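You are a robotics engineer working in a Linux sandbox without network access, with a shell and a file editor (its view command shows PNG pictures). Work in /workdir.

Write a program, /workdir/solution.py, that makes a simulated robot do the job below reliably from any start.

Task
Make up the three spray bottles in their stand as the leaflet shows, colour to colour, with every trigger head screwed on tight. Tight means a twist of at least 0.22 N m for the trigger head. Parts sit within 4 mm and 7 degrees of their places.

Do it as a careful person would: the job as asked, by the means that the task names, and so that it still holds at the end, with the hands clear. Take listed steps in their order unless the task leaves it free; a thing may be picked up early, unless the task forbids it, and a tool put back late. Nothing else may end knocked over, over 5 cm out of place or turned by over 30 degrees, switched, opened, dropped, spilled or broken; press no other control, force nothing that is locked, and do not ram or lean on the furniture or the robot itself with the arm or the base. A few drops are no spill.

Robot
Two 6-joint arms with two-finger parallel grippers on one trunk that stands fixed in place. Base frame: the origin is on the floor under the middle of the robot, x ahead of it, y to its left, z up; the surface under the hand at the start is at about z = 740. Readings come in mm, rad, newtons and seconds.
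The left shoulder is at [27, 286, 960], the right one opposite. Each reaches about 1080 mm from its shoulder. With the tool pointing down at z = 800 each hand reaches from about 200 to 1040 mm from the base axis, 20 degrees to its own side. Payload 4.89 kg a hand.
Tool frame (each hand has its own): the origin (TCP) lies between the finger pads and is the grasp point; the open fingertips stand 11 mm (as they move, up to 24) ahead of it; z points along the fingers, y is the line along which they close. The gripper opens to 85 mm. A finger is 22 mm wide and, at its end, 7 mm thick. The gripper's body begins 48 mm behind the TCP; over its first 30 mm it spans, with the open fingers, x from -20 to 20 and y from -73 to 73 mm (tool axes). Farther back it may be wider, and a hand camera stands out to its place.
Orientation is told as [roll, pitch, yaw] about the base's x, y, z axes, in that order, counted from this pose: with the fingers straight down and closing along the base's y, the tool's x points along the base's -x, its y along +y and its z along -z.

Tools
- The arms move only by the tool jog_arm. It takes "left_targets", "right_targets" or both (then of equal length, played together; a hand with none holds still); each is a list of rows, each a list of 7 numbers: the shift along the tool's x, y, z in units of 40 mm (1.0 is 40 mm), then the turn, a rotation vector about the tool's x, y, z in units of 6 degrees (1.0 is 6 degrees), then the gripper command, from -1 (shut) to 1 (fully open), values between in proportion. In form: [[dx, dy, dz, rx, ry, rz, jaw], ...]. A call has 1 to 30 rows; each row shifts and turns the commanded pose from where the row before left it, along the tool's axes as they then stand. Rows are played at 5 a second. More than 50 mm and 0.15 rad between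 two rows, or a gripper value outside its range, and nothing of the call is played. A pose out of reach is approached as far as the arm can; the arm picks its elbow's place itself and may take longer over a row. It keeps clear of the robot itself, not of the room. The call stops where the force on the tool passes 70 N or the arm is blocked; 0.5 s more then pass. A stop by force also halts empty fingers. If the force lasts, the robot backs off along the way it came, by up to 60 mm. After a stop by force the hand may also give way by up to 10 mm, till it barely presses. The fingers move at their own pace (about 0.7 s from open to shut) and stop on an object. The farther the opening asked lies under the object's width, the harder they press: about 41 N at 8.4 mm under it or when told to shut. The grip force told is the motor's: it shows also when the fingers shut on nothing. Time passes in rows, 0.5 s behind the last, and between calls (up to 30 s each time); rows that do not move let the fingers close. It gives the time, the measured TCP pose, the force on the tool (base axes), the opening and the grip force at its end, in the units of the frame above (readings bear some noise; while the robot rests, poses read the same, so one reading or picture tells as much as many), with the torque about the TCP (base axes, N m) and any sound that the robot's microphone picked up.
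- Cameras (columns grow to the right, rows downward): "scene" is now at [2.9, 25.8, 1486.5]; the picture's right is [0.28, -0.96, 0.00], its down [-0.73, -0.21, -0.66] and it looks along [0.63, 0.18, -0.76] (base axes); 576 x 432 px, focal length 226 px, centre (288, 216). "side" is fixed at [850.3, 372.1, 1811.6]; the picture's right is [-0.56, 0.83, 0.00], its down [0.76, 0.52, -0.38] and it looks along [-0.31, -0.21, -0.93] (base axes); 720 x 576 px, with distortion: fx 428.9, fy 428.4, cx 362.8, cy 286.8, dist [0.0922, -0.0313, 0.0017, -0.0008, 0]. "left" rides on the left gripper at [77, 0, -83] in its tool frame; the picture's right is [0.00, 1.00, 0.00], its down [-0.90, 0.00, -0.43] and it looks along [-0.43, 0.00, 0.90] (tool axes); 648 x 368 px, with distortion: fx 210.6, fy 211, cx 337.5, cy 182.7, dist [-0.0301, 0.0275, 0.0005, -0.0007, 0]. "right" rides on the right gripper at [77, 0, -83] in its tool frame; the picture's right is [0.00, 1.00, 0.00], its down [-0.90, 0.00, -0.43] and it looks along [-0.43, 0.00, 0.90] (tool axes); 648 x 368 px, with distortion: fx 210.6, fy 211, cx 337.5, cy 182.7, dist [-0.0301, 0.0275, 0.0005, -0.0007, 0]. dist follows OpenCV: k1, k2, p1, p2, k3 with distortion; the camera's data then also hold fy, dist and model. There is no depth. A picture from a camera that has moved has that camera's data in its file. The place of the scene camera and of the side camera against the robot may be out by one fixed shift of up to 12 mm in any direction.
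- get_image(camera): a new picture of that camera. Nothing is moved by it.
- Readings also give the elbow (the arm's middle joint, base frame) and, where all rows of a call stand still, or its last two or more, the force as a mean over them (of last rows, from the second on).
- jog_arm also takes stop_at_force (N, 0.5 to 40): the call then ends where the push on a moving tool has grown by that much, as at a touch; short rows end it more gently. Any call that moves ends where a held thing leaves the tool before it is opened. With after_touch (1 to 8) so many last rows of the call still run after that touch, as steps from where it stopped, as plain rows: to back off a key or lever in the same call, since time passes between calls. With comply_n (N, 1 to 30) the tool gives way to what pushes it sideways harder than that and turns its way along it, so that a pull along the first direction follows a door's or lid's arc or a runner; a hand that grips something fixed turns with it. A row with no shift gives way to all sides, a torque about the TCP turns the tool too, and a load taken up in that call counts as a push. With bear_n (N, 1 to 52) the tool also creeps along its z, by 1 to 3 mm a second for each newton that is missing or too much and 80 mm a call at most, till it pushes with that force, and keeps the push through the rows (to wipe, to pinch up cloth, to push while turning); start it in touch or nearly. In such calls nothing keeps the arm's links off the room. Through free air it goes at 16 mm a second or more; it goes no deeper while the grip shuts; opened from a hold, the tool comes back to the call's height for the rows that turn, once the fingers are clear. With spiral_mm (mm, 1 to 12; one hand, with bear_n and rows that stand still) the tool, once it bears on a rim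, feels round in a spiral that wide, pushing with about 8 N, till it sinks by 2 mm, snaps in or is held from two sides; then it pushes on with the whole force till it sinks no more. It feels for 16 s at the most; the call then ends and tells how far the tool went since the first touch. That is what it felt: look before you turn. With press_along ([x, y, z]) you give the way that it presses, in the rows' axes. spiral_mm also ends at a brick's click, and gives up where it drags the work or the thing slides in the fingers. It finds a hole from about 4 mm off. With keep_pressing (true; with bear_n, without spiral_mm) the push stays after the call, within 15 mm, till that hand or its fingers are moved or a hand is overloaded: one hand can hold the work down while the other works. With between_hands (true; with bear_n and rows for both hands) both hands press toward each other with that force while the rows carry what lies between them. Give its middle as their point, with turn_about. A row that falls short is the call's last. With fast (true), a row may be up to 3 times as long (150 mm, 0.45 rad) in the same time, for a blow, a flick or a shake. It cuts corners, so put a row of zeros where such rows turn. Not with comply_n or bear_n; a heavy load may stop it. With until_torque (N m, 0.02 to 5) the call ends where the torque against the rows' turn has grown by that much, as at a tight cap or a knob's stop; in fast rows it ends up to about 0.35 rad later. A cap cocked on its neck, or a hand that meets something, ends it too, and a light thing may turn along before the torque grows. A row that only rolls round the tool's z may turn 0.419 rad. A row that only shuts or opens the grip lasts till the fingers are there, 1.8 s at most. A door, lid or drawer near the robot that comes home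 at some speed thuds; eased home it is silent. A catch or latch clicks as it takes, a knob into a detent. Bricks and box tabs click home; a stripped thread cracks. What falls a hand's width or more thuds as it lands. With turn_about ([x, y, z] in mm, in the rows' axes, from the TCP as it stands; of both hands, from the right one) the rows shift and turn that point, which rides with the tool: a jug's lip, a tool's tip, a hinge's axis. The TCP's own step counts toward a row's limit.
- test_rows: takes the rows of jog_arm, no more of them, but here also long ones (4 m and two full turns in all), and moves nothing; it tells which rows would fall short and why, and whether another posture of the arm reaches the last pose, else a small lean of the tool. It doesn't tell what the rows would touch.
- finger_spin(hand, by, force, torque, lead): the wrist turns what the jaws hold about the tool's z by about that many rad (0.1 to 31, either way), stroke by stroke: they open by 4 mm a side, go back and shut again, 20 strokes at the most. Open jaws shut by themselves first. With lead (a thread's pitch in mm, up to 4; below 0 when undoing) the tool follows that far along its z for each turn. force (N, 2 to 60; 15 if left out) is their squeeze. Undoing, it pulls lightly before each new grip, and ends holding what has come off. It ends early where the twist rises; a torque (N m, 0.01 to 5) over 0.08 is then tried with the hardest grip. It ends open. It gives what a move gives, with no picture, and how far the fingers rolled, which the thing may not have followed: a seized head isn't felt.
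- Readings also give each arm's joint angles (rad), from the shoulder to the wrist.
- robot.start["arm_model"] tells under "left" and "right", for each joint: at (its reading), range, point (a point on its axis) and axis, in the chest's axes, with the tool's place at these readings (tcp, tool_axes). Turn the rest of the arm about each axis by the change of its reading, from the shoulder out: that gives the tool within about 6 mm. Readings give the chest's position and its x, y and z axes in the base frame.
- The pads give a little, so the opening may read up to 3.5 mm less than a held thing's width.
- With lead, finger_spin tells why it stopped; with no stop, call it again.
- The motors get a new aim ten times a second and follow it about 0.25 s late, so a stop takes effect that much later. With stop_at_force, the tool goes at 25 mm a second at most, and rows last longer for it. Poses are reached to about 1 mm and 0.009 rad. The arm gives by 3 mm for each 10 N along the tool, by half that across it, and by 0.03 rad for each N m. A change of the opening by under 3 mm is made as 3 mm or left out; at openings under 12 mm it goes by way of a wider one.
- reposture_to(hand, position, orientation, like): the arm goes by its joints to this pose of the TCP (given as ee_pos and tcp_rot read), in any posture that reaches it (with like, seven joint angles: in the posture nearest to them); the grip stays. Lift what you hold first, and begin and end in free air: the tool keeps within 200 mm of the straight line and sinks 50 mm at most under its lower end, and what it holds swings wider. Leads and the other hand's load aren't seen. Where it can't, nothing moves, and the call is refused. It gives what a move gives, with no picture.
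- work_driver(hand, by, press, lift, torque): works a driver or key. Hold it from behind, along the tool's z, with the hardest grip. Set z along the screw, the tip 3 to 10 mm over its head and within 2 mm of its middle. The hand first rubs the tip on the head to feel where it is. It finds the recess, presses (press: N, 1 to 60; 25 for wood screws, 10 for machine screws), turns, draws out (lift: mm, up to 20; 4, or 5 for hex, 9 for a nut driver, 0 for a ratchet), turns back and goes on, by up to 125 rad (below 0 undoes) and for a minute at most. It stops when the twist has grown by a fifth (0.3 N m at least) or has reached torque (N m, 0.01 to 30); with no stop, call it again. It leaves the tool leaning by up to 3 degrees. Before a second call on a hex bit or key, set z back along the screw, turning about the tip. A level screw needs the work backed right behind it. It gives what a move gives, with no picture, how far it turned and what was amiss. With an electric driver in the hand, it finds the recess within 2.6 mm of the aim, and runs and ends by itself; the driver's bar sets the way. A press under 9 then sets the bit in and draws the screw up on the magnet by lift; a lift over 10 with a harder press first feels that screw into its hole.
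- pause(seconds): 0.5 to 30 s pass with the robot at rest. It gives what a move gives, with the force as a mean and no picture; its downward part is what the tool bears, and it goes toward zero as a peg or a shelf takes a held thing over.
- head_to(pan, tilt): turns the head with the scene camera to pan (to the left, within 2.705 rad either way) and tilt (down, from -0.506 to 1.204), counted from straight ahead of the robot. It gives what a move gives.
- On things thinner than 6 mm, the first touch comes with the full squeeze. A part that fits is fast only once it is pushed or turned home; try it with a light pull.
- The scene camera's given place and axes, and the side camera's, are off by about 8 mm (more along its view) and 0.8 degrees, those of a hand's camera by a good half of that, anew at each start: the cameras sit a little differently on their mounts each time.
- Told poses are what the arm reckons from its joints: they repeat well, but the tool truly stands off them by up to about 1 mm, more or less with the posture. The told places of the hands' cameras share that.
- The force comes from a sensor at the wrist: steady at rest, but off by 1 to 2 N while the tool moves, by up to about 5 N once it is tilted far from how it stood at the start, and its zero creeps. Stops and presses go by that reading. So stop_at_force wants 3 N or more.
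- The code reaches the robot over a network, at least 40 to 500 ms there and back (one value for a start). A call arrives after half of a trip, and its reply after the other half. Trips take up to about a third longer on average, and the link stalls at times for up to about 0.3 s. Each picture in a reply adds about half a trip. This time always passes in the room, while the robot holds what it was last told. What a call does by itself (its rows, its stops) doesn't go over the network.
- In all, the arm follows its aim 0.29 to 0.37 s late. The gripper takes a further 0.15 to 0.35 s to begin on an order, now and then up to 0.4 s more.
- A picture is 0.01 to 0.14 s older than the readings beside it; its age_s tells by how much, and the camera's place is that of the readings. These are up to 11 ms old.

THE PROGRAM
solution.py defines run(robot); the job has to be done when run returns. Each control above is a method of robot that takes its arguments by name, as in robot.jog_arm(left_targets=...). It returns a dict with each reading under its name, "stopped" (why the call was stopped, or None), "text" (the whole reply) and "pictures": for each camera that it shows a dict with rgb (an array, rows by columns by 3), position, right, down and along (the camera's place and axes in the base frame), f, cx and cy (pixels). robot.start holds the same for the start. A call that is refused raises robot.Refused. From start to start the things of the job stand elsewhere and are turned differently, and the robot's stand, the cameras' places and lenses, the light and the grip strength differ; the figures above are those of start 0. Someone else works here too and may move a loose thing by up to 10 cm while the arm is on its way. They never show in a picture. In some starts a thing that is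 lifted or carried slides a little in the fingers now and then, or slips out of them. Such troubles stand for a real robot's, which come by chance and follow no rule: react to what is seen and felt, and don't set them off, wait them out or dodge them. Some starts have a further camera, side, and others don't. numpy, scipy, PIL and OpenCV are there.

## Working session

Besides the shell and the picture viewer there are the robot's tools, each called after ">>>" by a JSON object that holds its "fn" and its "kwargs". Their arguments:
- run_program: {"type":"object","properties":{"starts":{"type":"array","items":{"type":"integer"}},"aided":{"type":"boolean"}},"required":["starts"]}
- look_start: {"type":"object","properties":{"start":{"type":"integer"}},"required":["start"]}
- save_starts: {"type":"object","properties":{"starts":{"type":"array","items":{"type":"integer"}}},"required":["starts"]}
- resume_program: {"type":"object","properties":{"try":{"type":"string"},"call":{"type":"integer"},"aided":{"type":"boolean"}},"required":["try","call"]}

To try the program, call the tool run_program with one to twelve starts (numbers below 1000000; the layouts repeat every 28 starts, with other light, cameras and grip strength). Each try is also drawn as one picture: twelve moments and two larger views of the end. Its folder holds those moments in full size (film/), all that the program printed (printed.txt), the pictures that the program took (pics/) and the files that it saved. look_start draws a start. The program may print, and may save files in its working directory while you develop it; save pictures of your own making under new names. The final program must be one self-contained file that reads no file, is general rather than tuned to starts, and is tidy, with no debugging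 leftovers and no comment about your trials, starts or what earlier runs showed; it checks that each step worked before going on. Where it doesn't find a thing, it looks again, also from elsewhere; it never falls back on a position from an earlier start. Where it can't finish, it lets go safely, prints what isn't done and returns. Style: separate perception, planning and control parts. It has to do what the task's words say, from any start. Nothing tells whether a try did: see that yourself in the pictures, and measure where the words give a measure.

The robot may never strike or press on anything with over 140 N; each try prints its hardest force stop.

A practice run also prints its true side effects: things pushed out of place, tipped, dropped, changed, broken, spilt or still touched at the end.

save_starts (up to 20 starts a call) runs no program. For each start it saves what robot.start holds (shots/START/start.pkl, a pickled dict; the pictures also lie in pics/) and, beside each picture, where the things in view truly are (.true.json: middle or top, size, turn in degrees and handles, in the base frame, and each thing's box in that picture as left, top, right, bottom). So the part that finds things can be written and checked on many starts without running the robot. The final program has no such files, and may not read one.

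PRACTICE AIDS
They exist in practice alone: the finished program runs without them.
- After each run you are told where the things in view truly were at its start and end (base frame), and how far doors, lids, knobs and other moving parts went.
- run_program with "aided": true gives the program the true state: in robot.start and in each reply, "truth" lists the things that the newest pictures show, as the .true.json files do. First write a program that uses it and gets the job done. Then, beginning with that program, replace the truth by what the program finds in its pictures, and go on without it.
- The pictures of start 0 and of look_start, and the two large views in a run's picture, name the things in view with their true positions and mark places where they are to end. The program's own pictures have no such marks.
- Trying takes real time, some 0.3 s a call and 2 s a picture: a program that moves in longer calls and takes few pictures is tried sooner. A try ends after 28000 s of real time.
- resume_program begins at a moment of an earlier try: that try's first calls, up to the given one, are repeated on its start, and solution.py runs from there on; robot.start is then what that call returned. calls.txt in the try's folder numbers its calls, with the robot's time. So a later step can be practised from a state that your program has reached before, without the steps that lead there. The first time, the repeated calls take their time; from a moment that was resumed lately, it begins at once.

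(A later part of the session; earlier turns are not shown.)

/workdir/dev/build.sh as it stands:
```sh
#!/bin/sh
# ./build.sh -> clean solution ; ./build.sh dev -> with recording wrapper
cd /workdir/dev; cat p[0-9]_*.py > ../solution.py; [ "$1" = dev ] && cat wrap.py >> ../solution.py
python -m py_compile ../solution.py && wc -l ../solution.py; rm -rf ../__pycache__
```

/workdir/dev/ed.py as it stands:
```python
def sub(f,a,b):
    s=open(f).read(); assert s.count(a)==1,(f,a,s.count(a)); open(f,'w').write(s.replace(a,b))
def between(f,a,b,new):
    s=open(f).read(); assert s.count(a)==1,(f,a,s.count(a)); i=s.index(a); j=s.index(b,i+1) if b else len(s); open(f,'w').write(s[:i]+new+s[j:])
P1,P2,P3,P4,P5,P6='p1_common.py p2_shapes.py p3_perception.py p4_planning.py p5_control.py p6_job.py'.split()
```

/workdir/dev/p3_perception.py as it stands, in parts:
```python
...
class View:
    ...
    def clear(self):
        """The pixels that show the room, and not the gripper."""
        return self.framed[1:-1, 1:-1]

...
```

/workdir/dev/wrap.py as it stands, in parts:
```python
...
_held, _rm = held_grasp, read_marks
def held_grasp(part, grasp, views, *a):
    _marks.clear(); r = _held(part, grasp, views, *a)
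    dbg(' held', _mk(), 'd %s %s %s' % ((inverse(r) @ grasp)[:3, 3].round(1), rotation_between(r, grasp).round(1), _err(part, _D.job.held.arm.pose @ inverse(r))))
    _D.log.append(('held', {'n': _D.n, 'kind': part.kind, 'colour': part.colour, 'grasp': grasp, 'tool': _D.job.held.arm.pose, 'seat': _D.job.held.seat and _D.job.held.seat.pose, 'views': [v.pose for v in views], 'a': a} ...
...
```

>>> {"fn": "run_program", "kwargs": {"starts": [33,38,46,47,48,49,51,52], "aided": true}}

```text
start 33: the program ran to its end; ended at 514 s after 347 calls; force stops 0; side effects: spray tube1 is still touched; picture: runs/031_start33/film.png
truly, at the start (base frame, mm): bottle stand middle [509.0, 220.0, 763.0], turned -92.0 degrees; washroom refill bottle middle [435.0, 555.0, 834.0], turned -90.0 degrees; warning collar middle [276.0, 538.0, 751.0], turned -93.0 degrees; dip tube middle [343.0, -193.0, 835.0], turned -89.0 degrees; glass refill bottle middle [571.0, 471.0, 834.0], turned -32.0 degrees; warning collar middle [278.0, 420.0, 751.0], turned -162.0 degrees; dip tube middle [438.0, -190.0, 835.0], turned -89.0 degrees; counter refill bottle middle [364.0, 194.0, 826.0], turned 172.0 degrees; warning collar middle [271.0, 605.0, 750.0], turned -78.0 degrees; dip tube middle [533.0, -188.0, 835.0], turned -89.0 degrees; trigger head middle [633.0, -171.0, 757.0], turned -29.0 degrees; trigger head middle [295.0, -31.0, 762.0], turned 115.0 degrees; trigger head middle [436.0, -84.0, 782.0], turned -179.0 degrees; cistern block box middle [650.0, -280.0, 781.0], turned -96.0 degrees; cistern block box middle [560.0, -285.0, 781.0], turned -86.0 degrees; spray leaflet middle [734.0, 172.0, 873.0], turned -98.0 degrees
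truly, at the end (base frame, mm): bottle stand middle [509.0, 220.0, 763.0], turned -92.0 degrees; washroom refill bottle middle [513.0, 335.0, 839.0], turned -91.0 degrees; warning collar middle [503.0, 106.0, 899.0], turned -90.0 degrees; dip tube middle [343.0, -193.0, 835.0], turned -89.0 degrees; glass refill bottle middle [508.0, 220.0, 839.0], turned -93.0 degrees; warning collar middle [513.0, 335.0, 899.0], turned -112.0 degrees; dip tube middle [502.0, 104.0, 1024.0], turned -60.0 degrees; counter refill bottle middle [504.0, 105.0, 839.0], turned 88.0 degrees; warning collar middle [509.0, 221.0, 899.0], turned 153.0 degrees; dip tube middle [533.0, -188.0, 835.0], turned -89.0 degrees; trigger head middle [633.0, -171.0, 757.0], turned -29.0 degrees; trigger head middle [295.0, -31.0, 762.0], turned 115.0 degrees; trigger head middle [436.0, -84.0, 782.0], turned -179.0 degrees; trigger board middle [437.0, -130.0, 764.0], turned -89.0 degrees; spray leaflet middle [734.0, 172.0, 873.0], turned -98.0 degrees; cistern block box middle [560.0, -285.0, 781.0], turned -86.0 degrees
truly, parts that move: yellow display tray left inner wall turns from 90 (shut) to 0 (open) degrees: 0 at the start, 0 to 0 on the way, 0 at the end; yellow display tray left front ear turns from 90 (shut) to 0 (open) degrees: 0 at the start, 0 to 0 on the way, 0 at the end; yellow display tray left back ear turns from 90 (shut) to 0 (open) degrees: 0 at the start, 0 to 0 on the way, 0 at the end; yellow display tray front wall turns from 90 (shut) to 0 (open) degrees: 0 at the start, 0 to 0 on the way, 0 at the end; yellow display tray right front ear turns from 90 (shut) to 0 (open) degrees: 0 at the start, 0 to 0 on the way, 0 at the end
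347 n.py", line 1956, in run
    job.do()
  File "solution.py", line 1446, in do
    self.fit_all(list(parts))
  File "solution.py", line 1636, in fit_all
    self.advance(part, seat)
  File "solution.py", line 2001, in g
    r = f(*a, **k)
  File "solution.py", line 1670, in advance
    self.put(move)
  File "solution.py", line 2001, in g
    r = f(*a, **k)
  File "solution.py", line 1786, in put
    self.aim(move, attempt > 0)
  File "solution.py", line 1773, in aim
    self.inspect(move)
  File "solution.py", line 1748, in inspect
    move.grasp = held_grasp(part, move.grasp, [view.told_in(tool) for view in views], spin=spin)
TypeError: held_grasp() got an unexpected keyword argument 'spin'


calls 347 robot s 514 real s 914

start 38: the program ran to its end; ended at 735 s after 374 calls; force stops 0; side effects: spray tube2 is still touched; picture: runs/031_start38/film.png
truly, at the start (base frame, mm): bottle stand middle [590.0, 151.0, 763.0], turned -99.0 degrees; washroom refill bottle middle [584.0, 429.0, 834.0], turned -166.0 degrees; warning collar middle [466.0, 253.0, 745.0], turned -140.0 degrees; dip tube middle [415.0, -213.0, 835.0], turned -91.0 degrees; glass refill bottle middle [816.0, 430.0, 772.0], turned -97.0 degrees; warning collar middle [352.0, 352.0, 745.0], turned 47.0 degrees; dip tube middle [510.0, -214.0, 835.0], turned -91.0 degrees; counter refill bottle middle [474.0, 607.0, 826.0], turned -48.0 degrees; warning collar middle [469.0, 351.0, 751.0], turned 51.0 degrees; dip tube middle [605.0, -215.0, 835.0], turned -91.0 degrees; trigger head middle [421.0, 126.0, 757.0], turned 48.0 degrees; trigger head middle [360.0, -114.0, 762.0], turned 176.0 degrees; trigger head middle [522.0, -109.0, 782.0], turned -86.0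 degrees; cistern block box middle [660.0, -335.0, 781.0], turned -86.0 degrees; cistern block box middle [750.0, -330.0, 781.0], turned -96.0 degrees; yellow display tray left inner wall middle [705.0, -430.0, 741.0], turned to 0.0 degrees (shut 90.0, open 0.0)
truly, at the end (base frame, mm): bottle stand middle [590.0, 151.0, 763.0], turned -99.0 degrees; washroom refill bottle middle [607.0, 264.0, 839.0], turned -101.0 degrees; warning collar middle [571.0, 38.0, 899.0], turned -158.0 degrees; dip tube middle [415.0, -212.0, 835.0], turned -91.0 degrees; glass refill bottle middle [589.0, 152.0, 839.0], turned -99.0 degrees; warning collar middle [607.0, 263.0, 899.0], turned 18.0 degrees; dip tube middle [510.0, -214.0, 835.0], turned -91.0 degrees; counter refill bottle middle [572.0, 38.0, 839.0], turned -98.0 degrees; warning collar middle [590.0, 152.0, 899.0], turned 43.0 degrees; dip tube middle [571.0, 36.0, 1024.0], turned -69.0 degrees; trigger head middle [421.0, 126.0, 757.0], turned 48.0 degrees; trigger head middle [360.0, -114.0, 762.0], turned 176.0 degrees; trigger head middle [522.0, -109.0, 782.0], turned -86.0 degrees; spray leaflet middle [844.0, 149.0, 873.0], turned -86.0 degrees; trigger board middle [511.0, -154.0, 764.0], turned -91.0 degrees
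truly, parts that move: yellow display tray left inner wall turns from 90 (shut) to 0 (open) degrees: 0 at the start, 0 to 0 on the way, 0 at the end; yellow display tray left front ear turns from 90 (shut) to 0 (open) degrees: 0 at the start, 0 to 0 on the way, 0 at the end
374 n.py", line 1956, in run
    job.do()
  File "solution.py", line 1446, in do
    self.fit_all(list(parts))
  File "solution.py", line 1636, in fit_all
    self.advance(part, seat)
  File "solution.py", line 2001, in g
    r = f(*a, **k)
  File "solution.py", line 1670, in advance
    self.put(move)
  File "solution.py", line 2001, in g
    r = f(*a, **k)
  File "solution.py", line 1786, in put
    self.aim(move, attempt > 0)
  File "solution.py", line 1773, in aim
    self.inspect(move)
  File "solution.py", line 1748, in inspect
    move.grasp = held_grasp(part, move.grasp, [view.told_in(tool) for view in views], spin=spin)
TypeError: held_grasp() got an unexpected keyword argument 'spin'


calls 374 robot s 734 real s 1156

start 46: the program ran to its end; ended at 790 s after 425 calls; force stops 0; side effects: spray tube0 is still touched; picture: runs/031_start46/film.png
truly, at the start (base frame, mm): bottle stand middle [484.0, 121.0, 763.0], turned -97.0 degrees; washroom refill bottle middle [435.0, 455.0, 834.0], turned -90.0 degrees; warning collar middle [263.0, 558.0, 745.0], turned -47.0 degrees; dip tube middle [325.0, -249.0, 835.0], turned -91.0 degrees; glass refill bottle middle [300.0, 242.0, 826.0], turned 144.0 degrees; warning collar middle [273.0, 469.0, 751.0], turned -81.0 degrees; dip tube middle [420.0, -250.0, 835.0], turned -91.0 degrees; counter refill bottle middle [277.0, 137.0, 826.0], turned 51.0 degrees; warning collar middle [303.0, 386.0, 753.0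], turned 23.0 degrees; dip tube middle [515.0, -251.0, 835.0], turned -91.0 degrees; trigger head middle [400.0, -326.0, 760.0], turned -31.0 degrees; trigger head middle [318.0, -98.0, 764.0], turned -22.0 degrees; trigger head middle [466.0, -202.0, 765.0], turned -180.0 degrees; cistern block box middle [560.0, -385.0, 781.0], turned -86.0 degrees; cistern block box middle [650.0, -380.0, 781.0], turned -96.0 degrees; spray leaflet middle [758.0, 118.0, 873.0], turned -83.0 degrees
truly, at the end (base frame, mm): bottle stand middle [484.0, 121.0, 763.0], turned -97.0 degrees; washroom refill bottle middle [498.0, 234.0, 839.0], turned -97.0 degrees; warning collar middle [483.0, 121.0, 899.0], turned -93.0 degrees; dip tube middle [484.0, 120.0, 1025.0], turned -52.0 degrees; glass refill bottle middle [484.0, 121.0, 839.0], turned 87.0 degrees; warning collar middle [470.0, 7.0, 899.0], turned -31.0 degrees; dip tube middle [420.0, -250.0, 835.0], turned -91.0 degrees; counter refill bottle middle [469.0, 6.0, 839.0], turned -98.0 degrees; warning collar middle [498.0, 234.0, 899.0], turned -1.0 degrees; dip tube middle [515.0, -251.0, 835.0], turned -91.0 degrees; trigger head middle [400.0, -326.0, 760.0], turned -31.0 degrees; trigger head middle [318.0, -98.0, 764.0], turned -22.0 degrees; trigger head middle [466.0, -202.0, 765.0], turned -180.0 degrees; trigger board middle [421.0, -190.0, 764.0], turned -91.0 degrees; spray leaflet middle [758.0, 118.0, 873.0], turned -83.0 degrees
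truly, parts that move: yellow display tray left inner wall turns from 90 (shut) to 0 (open) degrees: 0 at the start, 0 to 0 on the way, 0 at the end; yellow display tray front wall turns from 90 (shut) to 0 (open) degrees: 0 at the start, 0 to 0 on the way, 0 at the end; yellow display tray right front ear turns from 90 (shut) to 0 (open) degrees: 0 at the start, 0 to 0 on the way, 0 at the end
214 green bottle: it slipped out of the fingers; trying again
425 n.py", line 1956, in run
    job.do()
  File "solution.py", line 1446, in do
    self.fit_all(list(parts))
  File "solution.py", line 1636, in fit_all
    self.advance(part, seat)
  File "solution.py", line 2001, in g
    r = f(*a, **k)
  File "solution.py", line 1670, in advance
    self.put(move)
  File "solution.py", line 2001, in g
    r = f(*a, **k)
  File "solution.py", line 1786, in put
    self.aim(move, attempt > 0)
  File "solution.py", line 1773, in aim
    self.inspect(move)
  File "solution.py", line 1748, in inspect
    move.grasp = held_grasp(part, move.grasp, [view.told_in(tool) for view in views], spin=spin)
TypeError: held_grasp() got an unexpected keyword argument 'spin'


calls 425 robot s 789 real s 1154

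start 47: the program ran to its end; ended at 644 s after 349 calls; force stops 0; side effects: spray tube0 is still touched; picture: runs/031_start47/film.png
truly, at the start (base frame, mm): bottle stand middle [615.0, 67.0, 763.0], turned -91.0 degrees; washroom refill bottle middle [585.0, 405.0, 834.0], turned -90.0 degrees; warning collar middle [497.0, -14.0, 745.0], turned 172.0 degrees; dip tube middle [490.0, -300.0, 835.0], turned -90.0 degrees; glass refill bottle middle [845.0, 321.0, 826.0], turned -99.0 degrees; warning collar middle [719.0, 209.0, 745.0], turned 97.0 degrees; dip tube middle [585.0, -300.0, 835.0], turned -90.0 degrees; counter refill bottle middle [470.0, 138.0, 826.0], turned -166.0 degrees; warning collar middle [425.0, 284.0, 751.0], turned 118.0 degrees; dip tube middle [680.0, -300.0, 835.0], turned -90.0 degrees; trigger head middle [665.0, -158.0, 765.0], turned -74.0 degrees; trigger head middle [574.0, -372.0, 760.0], turned -90.0 degrees; trigger head middle [585.0, -193.0, 782.0], turned -180.0 degrees; cistern block box middle [710.0, -435.0, 781.0], turned -86.0 degrees; bottle board middle [585.0, 360.0, 748.0], turned -90.0 degrees; spray leaflet middle [879.0, 27.0, 873.0], turned -85.0 degrees
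truly, at the end (base frame, mm): bottle stand middle [615.0, 67.0, 763.0], turned -91.0 degrees; washroom refill bottle middle [618.0, 182.0, 839.0], turned -91.0 degrees; warning collar middle [614.0, -48.0, 899.0], turned -179.0 degrees; dip tube middle [617.0, 181.0, 1020.0], turned -45.0 degrees; glass refill bottle middle [615.0, 67.0, 839.0], turned -87.0 degrees; warning collar middle [618.0, 182.0, 899.0], turned 99.0 degrees; dip tube middle [585.0, -300.0, 835.0], turned -90.0 degrees; counter refill bottle middle [612.0, -48.0, 839.0], turned 91.0 degrees; warning collar middle [615.0, 67.0, 899.0], turned 93.0 degrees; dip tube middle [680.0, -300.0, 835.0], turned -90.0 degrees; trigger head middle [665.0, -158.0, 765.0], turned -74.0 degrees; trigger head middle [574.0, -372.0, 760.0], turned -90.0 degrees; trigger head middle [585.0, -193.0, 782.0], turned -180.0 degrees; bottle board middle [585.0, 360.0, 748.0], turned -90.0 degrees; spray leaflet middle [879.0, 27.0, 873.0], turned -85.0 degrees
truly, parts that move: yellow display tray left front ear turns from 90 (shut) to 0 (open) degrees: 0 at the start, 0 to 0 on the way, 0 at the end
349 n.py", line 1956, in run
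    job.do()
  File "solution.py", line 1446, in do
    self.fit_all(list(parts))
  File "solution.py", line 1636, in fit_all
    self.advance(part, seat)
  File "solution.py", line 2001, in g
    r = f(*a, **k)
  File "solution.py", line 1670, in advance
    self.put(move)
  File "solution.py", line 2001, in g
    r = f(*a, **k)
  File "solution.py", line 1786, in put
    self.aim(move, attempt > 0)
  File "solution.py", line 1773, in aim
    self.inspect(move)
  File "solution.py", line 1748, in inspect
    move.grasp = held_grasp(part, move.grasp, [view.told_in(tool) for view in views], spin=spin)
TypeError: held_grasp() got an unexpected keyword argument 'spin'


calls 349 robot s 644 real s 1055

start 48: the program ran to its end; ended at 822 s after 447 calls; force stops 0; side effects: spray tube2 is still touched; picture: runs/031_start48/film.png
truly, at the start (base frame, mm): bottle stand middle [525.0, 264.0, 763.0], turned -82.0 degrees; washroom refill bottle middle [479.0, 602.0, 834.0], turned -91.0 degrees; warning collar middle [342.0, 332.0, 745.0], turned 154.0 degrees; dip tube middle [390.0, -100.0, 835.0], turned -90.0 degrees; glass refill bottle middle [788.0, 643.0, 762.0], turned -152.0 degrees; warning collar middle [560.0, 685.0, 745.0], turned 177.0 degrees; dip tube middle [485.0, -100.0, 835.0], turned -90.0 degrees; counter refill bottle middle [496.0, 784.0, 762.0], turned -178.0 degrees; warning collar middle [382.0, 247.0, 745.0], turned -157.0 degrees; dip tube middle [580.0, -100.0, 835.0], turned -90.0 degrees; trigger head middle [443.0, -166.0, 761.0], turned -101.0 degrees; trigger head middle [387.0, 118.0, 757.0], turned 15.0 degrees; trigger head middle [485.0, 6.0, 782.0], turned 180.0 degrees; cistern block box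 middle [610.0, -235.0, 781.0], turned -86.0 degrees; spray leaflet middle [797.0, 212.0, 873.0], turned -88.0 degrees; cistern block box middle [700.0, -230.0, 781.0], turned -96.0 degrees
truly, at the end (base frame, mm): bottle stand middle [525.0, 264.0, 763.0], turned -82.0 degrees; washroom refill bottle middle [510.0, 377.0, 839.0], turned -82.0 degrees; warning collar middle [540.0, 151.0, 899.0], turned 141.0 degrees; dip tube middle [390.0, -100.0, 835.0], turned -90.0 degrees; glass refill bottle middle [525.0, 263.0, 839.0], turned -82.0 degrees; warning collar middle [526.0, 263.0, 899.0], turned 134.0 degrees; dip tube middle [485.0, -100.0, 835.0], turned -90.0 degrees; counter refill bottle middle [541.0, 150.0, 839.0], turned 96.0 degrees; warning collar middle [510.0, 377.0, 899.0], turned -146.0 degrees; dip tube middle [541.0, 149.0, 1024.0], turned -67.0 degrees; trigger head middle [443.0, -166.0, 761.0], turned -101.0 degrees; trigger head middle [387.0, 118.0, 757.0], turned 15.0 degrees; trigger head middle [485.0, 6.0, 782.0], turned 180.0 degrees; spray leaflet middle [797.0, 211.0, 873.0], turned -88.0 degrees; trigger board middle [485.0, -40.0, 764.0], turned -90.0 degrees
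truly, parts that move: yellow display tray left front ear turns from 90 (shut) to 0 (open) degrees: 0 at the start, 0 to 0 on the way, 0 at the end; yellow display tray left inner wall turns from 90 (shut) to 0 (open) degrees: 0 at the start, 0 to 0 on the way, 0 at the end; yellow display tray left wall top turns from 90 (shut) to 0 (open) degrees: 0 at the start, 0 to 0 on the way, 0 at the end; yellow display tray right front ear turns from 90 (shut) to 0 (open) degrees: 0 at the start, 0 to 0 on the way, 0 at the end
447 n.py", line 1956, in run
    job.do()
  File "solution.py", line 1446, in do
    self.fit_all(list(parts))
  File "solution.py", line 1636, in fit_all
    self.advance(part, seat)
  File "solution.py", line 2001, in g
    r = f(*a, **k)
  File "solution.py", line 1670, in advance
    self.put(move)
  File "solution.py", line 2001, in g
    r = f(*a, **k)
  File "solution.py", line 1786, in put
    self.aim(move, attempt > 0)
  File "solution.py", line 1773, in aim
    self.inspect(move)
  File "solution.py", line 1748, in inspect
    move.grasp = held_grasp(part, move.grasp, [view.told_in(tool) for view in views], spin=spin)
TypeError: held_grasp() got an unexpected keyword argument 'spin'


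calls 447 robot s 822 real s 1234

start 49: the program ran to its end; ended at 563 s after 356 calls; force stops 0; side effects: spray tube2 is still touched; picture: runs/031_start49/film.png
truly, at the start (base frame, mm): bottle stand middle [498.0, 197.0, 763.0], turned -95.0 degrees; washroom refill bottle middle [485.0, 555.0, 834.0], turned -90.0 degrees; warning collar middle [290.0, 372.0, 745.0], turned -21.0 degrees; dip tube middle [392.0, -153.0, 835.0], turned -90.0 degrees; glass refill bottle middle [355.0, 281.0, 826.0], turned 122.0 degrees; warning collar middle [384.0, 405.0, 752.0], turned -71.0 degrees; dip tube middle [487.0, -152.0, 835.0], turned -90.0 degrees; counter refill bottle middle [318.0, 651.0, 826.0], turned 113.0 degrees; warning collar middle [645.0, 488.0, 751.0], turned -169.0 degrees; dip tube middle [582.0, -152.0, 835.0], turned -90.0 degrees; trigger head middle [325.0, 28.0, 758.0], turned 100.0 degrees; trigger head middle [334.0, 141.0, 757.0], turned -40.0 degrees; trigger head middle [529.0, -74.0, 765.0], turned 20.0 degrees; cistern block box middle [610.0, -285.0, 781.0], turned -86.0 degrees; cistern block box middle [700.0, -280.0, 781.0], turned -96.0 degrees; spray leaflet middle [793.0, 208.0, 873.0], turned -84.0 degrees
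truly, at the end (base frame, mm): bottle stand middle [498.0, 197.0, 763.0], turned -95.0 degrees; washroom refill bottle middle [509.0, 311.0, 839.0], turned -95.0 degrees; warning collar middle [510.0, 311.0, 899.0], turned -37.0 degrees; dip tube middle [392.0, -153.0, 835.0], turned -90.0 degrees; glass refill bottle middle [499.0, 197.0, 839.0], turned 84.0 degrees; warning collar middle [498.0, 198.0, 899.0], turned -82.0 degrees; dip tube middle [487.0, -152.0, 835.0], turned -90.0 degrees; counter refill bottle middle [487.0, 82.0, 839.0], turned 88.0 degrees; warning collar middle [488.0, 82.0, 899.0], turned 164.0 degrees; dip tube middle [488.0, 81.0, 1026.0], turned -61.0 degrees; trigger head middle [325.0, 28.0, 758.0], turned 100.0 degrees; trigger head middle [334.0, 141.0, 757.0], turned -40.0 degrees; trigger head middle [529.0, -74.0, 765.0], turned 20.0 degrees; spray leaflet middle [793.0, 208.0, 873.0], turned -84.0 degrees; trigger board middle [487.0, -92.0, 764.0], turned -90.0 degrees
truly, parts that move: yellow display tray left inner wall turns from 90 (shut) to 0 (open) degrees: 0 at the start, 0 to 0 on the way, 0 at the end; yellow display tray left front ear turns from 90 (shut) to 0 (open) degrees: 0 at the start, 0 to 0 on the way, 0 at the end; yellow display tray right front ear turns from 90 (shut) to 0 (open) degrees: 0 at the start, 0 to 0 on the way, 0 at the end
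356 n.py", line 1956, in run
    job.do()
  File "solution.py", line 1446, in do
    self.fit_all(list(parts))
  File "solution.py", line 1636, in fit_all
    self.advance(part, seat)
  File "solution.py", line 2001, in g
    r = f(*a, **k)
  File "solution.py", line 1670, in advance
    self.put(move)
  File "solution.py", line 2001, in g
    r = f(*a, **k)
  File "solution.py", line 1786, in put
    self.aim(move, attempt > 0)
  File "solution.py", line 1773, in aim
    self.inspect(move)
  File "solution.py", line 1748, in inspect
    move.grasp = held_grasp(part, move.grasp, [view.told_in(tool) for view in views], spin=spin)
TypeError: held_grasp() got an unexpected keyword argument 'spin'


calls 356 robot s 562 real s 952

start 51: the program ran to its end; ended at 724 s after 449 calls; force stops 0; side effects: spray tube0 is still touched; picture: runs/031_start51/film.png
truly, at the start (base frame, mm): bottle stand middle [643.0, 198.0, 763.0], turned -92.0 degrees; washroom refill bottle middle [584.0, 556.0, 834.0], turned -92.0 degrees; warning collar middle [484.0, 425.0, 753.0], turned -22.0 degrees; dip tube middle [529.0, -193.0, 835.0], turned -88.0 degrees; glass refill bottle middle [870.0, 545.0, 772.0], turned 84.0 degrees; warning collar middle [487.0, 250.0, 745.0], turned 111.0 degrees; dip tube middle [624.0, -189.0, 835.0], turned -88.0 degrees; counter refill bottle middle [494.0, 343.0, 826.0], turned -80.0 degrees; warning collar middle [703.0, 423.0, 753.0], turned -76.0 degrees; dip tube middle [719.0, -185.0, 835.0], turned -88.0 degrees; trigger head middle [738.0, -125.0, 764.0], turned -22.0 degrees; trigger head middle [500.0, 111.0, 757.0], turned 121.0 degrees; trigger head middle [620.0, -83.0, 782.0], turned -178.0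 degrees; cistern block box middle [710.0, -285.0, 781.0], turned -86.0 degrees; trigger board middle [622.0, -129.0, 764.0], turned -88.0 degrees; yellow display tray left front ear middle [661.0, -439.0, 741.0], turned to 0.0 degrees (shut 90.0, open 0.0)
truly, at the end (base frame, mm): bottle stand middle [643.0, 198.0, 763.0], turned -92.0 degrees; washroom refill bottle middle [647.0, 313.0, 839.0], turned -92.0 degrees; warning collar middle [644.0, 198.0, 899.0], turned -39.0 degrees; dip tube middle [639.0, 83.0, 1025.0], turned -58.0 degrees; glass refill bottle middle [643.0, 198.0, 839.0], turned 88.0 degrees; warning collar middle [647.0, 312.0, 899.0], turned 114.0 degrees; dip tube middle [624.0, -189.0, 835.0], turned -88.0 degrees; counter refill bottle middle [639.0, 83.0, 839.0], turned -91.0 degrees; warning collar middle [640.0, 83.0, 899.0], turned -110.0 degrees; dip tube middle [719.0, -185.0, 835.0], turned -88.0 degrees; trigger head middle [738.0, -125.0, 764.0], turned -22.0 degrees; trigger head middle [500.0, 111.0, 757.0], turned 121.0 degrees; trigger head middle [620.0, -83.0, 782.0], turned -178.0 degrees; trigger board middle [622.0, -129.0, 764.0], turned -88.0 degrees; spray leaflet middle [899.0, 254.0, 873.0], turned -77.0 degrees; cistern block box middle [710.0, -285.0, 781.0], turned -86.0 degrees
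truly, parts that move: yellow display tray left front ear turns from 90 (shut) to 0 (open) degrees: 0 at the start, 0 to 0 on the way, 0 at the end; yellow display tray left inner wall turns from 90 (shut) to 0 (open) degrees: 0 at the start, 0 to 0 on the way, 0 at the end
182 green bottle: it slipped out of the fingers; trying again
449 n.py", line 1956, in run
    job.do()
  File "solution.py", line 1446, in do
    self.fit_all(list(parts))
  File "solution.py", line 1636, in fit_all
    self.advance(part, seat)
  File "solution.py", line 2001, in g
    r = f(*a, **k)
  File "solution.py", line 1670, in advance
    self.put(move)
  File "solution.py", line 2001, in g
    r = f(*a, **k)
  File "solution.py", line 1786, in put
    self.aim(move, attempt > 0)
  File "solution.py", line 1773, in aim
    self.inspect(move)
  File "solution.py", line 1748, in inspect
    move.grasp = held_grasp(part, move.grasp, [view.told_in(tool) for view in views], spin=spin)
TypeError: held_grasp() got an unexpected keyword argument 'spin'


calls 449 robot s 724 real s 1166

start 52: the program ran to its end; ended at 610 s after 412 calls; force stops 0; side effects: spray tube2 is still touched; picture: runs/031_start52/film.png
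truly, at the start (base frame, mm): bottle stand middle [460.0, 210.0, 763.0], turned -90.0 degrees; washroom refill bottle middle [422.0, 549.0, 834.0], turned -89.0 degrees; warning collar middle [282.0, 436.0, 753.0], turned 6.0 degrees; dip tube middle [346.0, -175.0, 835.0], turned -93.0 degrees; glass refill bottle middle [653.0, 451.0, 826.0], turned -111.0 degrees; warning collar middle [364.0, 151.0, 745.0], turned -146.0 degrees; dip tube middle [441.0, -180.0, 835.0], turned -93.0 degrees; counter refill bottle middle [708.0, 627.0, 762.0], turned -97.0 degrees; warning collar middle [336.0, 290.0, 745.0], turned 12.0 degrees; dip tube middle [536.0, -185.0, 835.0], turned -93.0 degrees; trigger head middle [574.0, -11.0, 760.0], turned 94.0 degrees; trigger head middle [304.0, 15.0, 757.0], turned -171.0 degrees; trigger head middle [438.0, -126.0, 765.0], turned -72.0 degrees; cistern block box middle [560.0, -285.0, 781.0], turned -86.0 degrees; spray leaflet middle [726.0, 164.0, 873.0], turned -93.0 degrees; cistern block box middle [650.0, -280.0, 781.0], turned -96.0 degrees
truly, at the end (base frame, mm): bottle stand middle [460.0, 210.0, 763.0], turned -90.0 degrees; washroom refill bottle middle [460.0, 325.0, 839.0], turned -91.0 degrees; warning collar middle [460.0, 210.0, 899.0], turned -41.0 degrees; dip tube middle [346.0, -175.0, 835.0], turned -93.0 degrees; glass refill bottle middle [460.0, 210.0, 839.0], turned -90.0 degrees; warning collar middle [461.0, 325.0, 899.0], turned -118.0 degrees; dip tube middle [441.0, -180.0, 835.0], turned -93.0 degrees; counter refill bottle middle [460.0, 95.0, 839.0], turned -90.0 degrees; warning collar middle [459.0, 95.0, 899.0], turned 5.0 degrees; dip tube middle [459.0, 94.0, 1025.0], turned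 -76.0 degrees; trigger head middle [574.0, -11.0, 760.0], turned 94.0 degrees; trigger head middle [304.0, 15.0, 757.0], turned -171.0 degrees; trigger head middle [438.0, -126.0, 765.0], turned -72.0 degrees; spray leaflet middle [726.0, 164.0, 873.0], turned -93.0 degrees; trigger board middle [445.0, -120.0, 764.0], turned -93.0 degrees
truly, parts that move: yellow display tray left inner wall turns from 90 (shut) to 0 (open) degrees: 0 at the start, 0 to 0 on the way, 0 at the end; yellow display tray left front ear turns from 90 (shut) to 0 (open) degrees: 0 at the start, 0 to 0 on the way, 0 at the end; yellow display tray left back ear turns from 90 (shut) to 0 (open) degrees: 0 at the start, 0 to 0 on the way, 0 at the end; yellow display tray right front ear turns from 90 (shut) to 0 (open) degrees: 0 at the start, 0 to 0 on the way, 0 at the end; yellow display tray front wall turns from 90 (shut) to 0 (open) degrees: 0 at the start, 0 to 0 on the way, 0 at the end
198 green bottle: it has been moved; trying again
412 n.py", line 1956, in run
    job.do()
  File "solution.py", line 1446, in do
    self.fit_all(list(parts))
  File "solution.py", line 1636, in fit_all
    self.advance(part, seat)
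  File "solution.py", line 2001, in g
    r = f(*a, **k)
  File "solution.py", line 1670, in advance
    self.put(move)
  File "solution.py", line 2001, in g
    r = f(*a, **k)
  File "solution.py", line 1786, in put
    self.aim(move, attempt > 0)
  File "solution.py", line 1773, in aim
    self.inspect(move)
  File "solution.py", line 1748, in inspect
    move.grasp = held_grasp(part, move.grasp, [view.told_in(tool) for view in views], spin=spin)
TypeError: held_grasp() got an unexpected keyword argument 'spin'


calls 412 robot s 610 real s 1022
```

```bash
cd /workdir/dev; sed -n 78,120p wrap.py; for s in 33 38 46 47 48 49 51 52; do echo $s $(grep "CK dip\|CK tube" ../runs/031_start$s/dbg.txt | head -1); done
```

```text
_hook(Scene, 'frame_shown', lambda r, s, p, v: dbg(' frame', _mk(), (apply(r, p.pose[:3, 3]) - p.pose[:3, 3]).round(1), 'sight', v[0].pose[:3, 2], 'y', _D.job.held.arm.pose[:3, 1]), _clear)
_held, _rm = held_grasp, read_marks
def held_grasp(part, grasp, views, *a):
    _marks.clear(); r = _held(part, grasp, views, *a)
    dbg(' held', _mk(), 'd %s %s %s' % ((inverse(r) @ grasp)[:3, 3].round(1), rotation_between(r, grasp).round(1), _err(part, _D.job.held.arm.pose @ inverse(r))))
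    _D.log.append(('held', {'n': _D.n, 'kind': part.kind, 'colour': part.colour, 'grasp': grasp, 'tool': _D.job.held.arm.pose, 'seat': _D.job.held.seat and _D.job.held.seat.pose, 'views': [v.pose for v in views], 'a': a}, 'note')); return r
def read_marks(*a):
    r = _rm(*a); dbg('marks', r[1], '%.1f' % r[2]); return r
_run = run
def run(robot):
    t = time.time()
    if robot.start.get('t', 1) > 0.5:
        def off(line):
            name, n = line.split(); return abs(float(open('/workdir/runs/%s/calls.txt' % name).read().split('\n' + n + ' ')[1].split()[0]) - robot.start['t'])
        name, n = min(open('/workdir/dev/resume.txt'), key=off).split(); d = '/workdir/runs/' + name; _D.n = int(n)
        log = pickle.load(open(d + '/log.pkl', 'rb')); robot.start = log[0][2]; _D.pre = log[1:]
        _D.pre = [e for e in log[1:] if not isinstance(e[2], str)][:_D.n]; now = [e[2] for e in _D.pre]; open('base.txt', 'w').write(name); now = next(r for r in now[::-1] if 'left_ee_pos' in r)
        def again(s):
            _restore(s, '%s/ck_%s.pkl' % (d, n))
            for a in s.arms.values(): a.note(now)
        Job.survey, Job.read_stand = again, lambda s: None
    try: _run(Rec(robot))
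    except Exception: print(''.join(l[:130] + '\n' for l in traceback.format_exc().split('\n') if '~' not in l and '^' not in l)[-700:])
    finally:
        builtins.print('calls', _D.n, 'robot s', round(_D.t), 'real s', round(time.time() - t))
        if not _D.echo:
            open('dbg.txt', 'w').write('\n'.join(_D.lines) + '\n'); pickle.dump(_D.log, open('log.pkl', 'wb'))
33 314 460 CK tube
38 340 669 CK tube
46 392 723 CK tube
47 315 575 CK tube
48 413 759 CK tube
49 321 505 CK tube
51 416 664 CK tube
52 377 552 CK tube
```

```bash
cd /workdir/dev; python - <<'E'
from ed import *
s=open('wrap.py').read()
s=s.replace("def held_grasp(part, grasp, views, *a):\n    _marks.clear(); r = _held(part, grasp, views, *a)","def held_grasp(part, grasp, views, *a, **k):\n    _marks.clear(); r = _held(part, grasp, views, *a, **k)")
open('wrap.py','w').write(s)
E
./build.sh dev; grep -n "_held(" wrap.py; echo "031_start33 314" >> resume.txt; rm -rf ../runs/031_start{46,47,48,49,51,52,38}/pics
```

```text
2063 ../solution.py
81:    _marks.clear(); r = _held(part, grasp, views, *a, **k)
```

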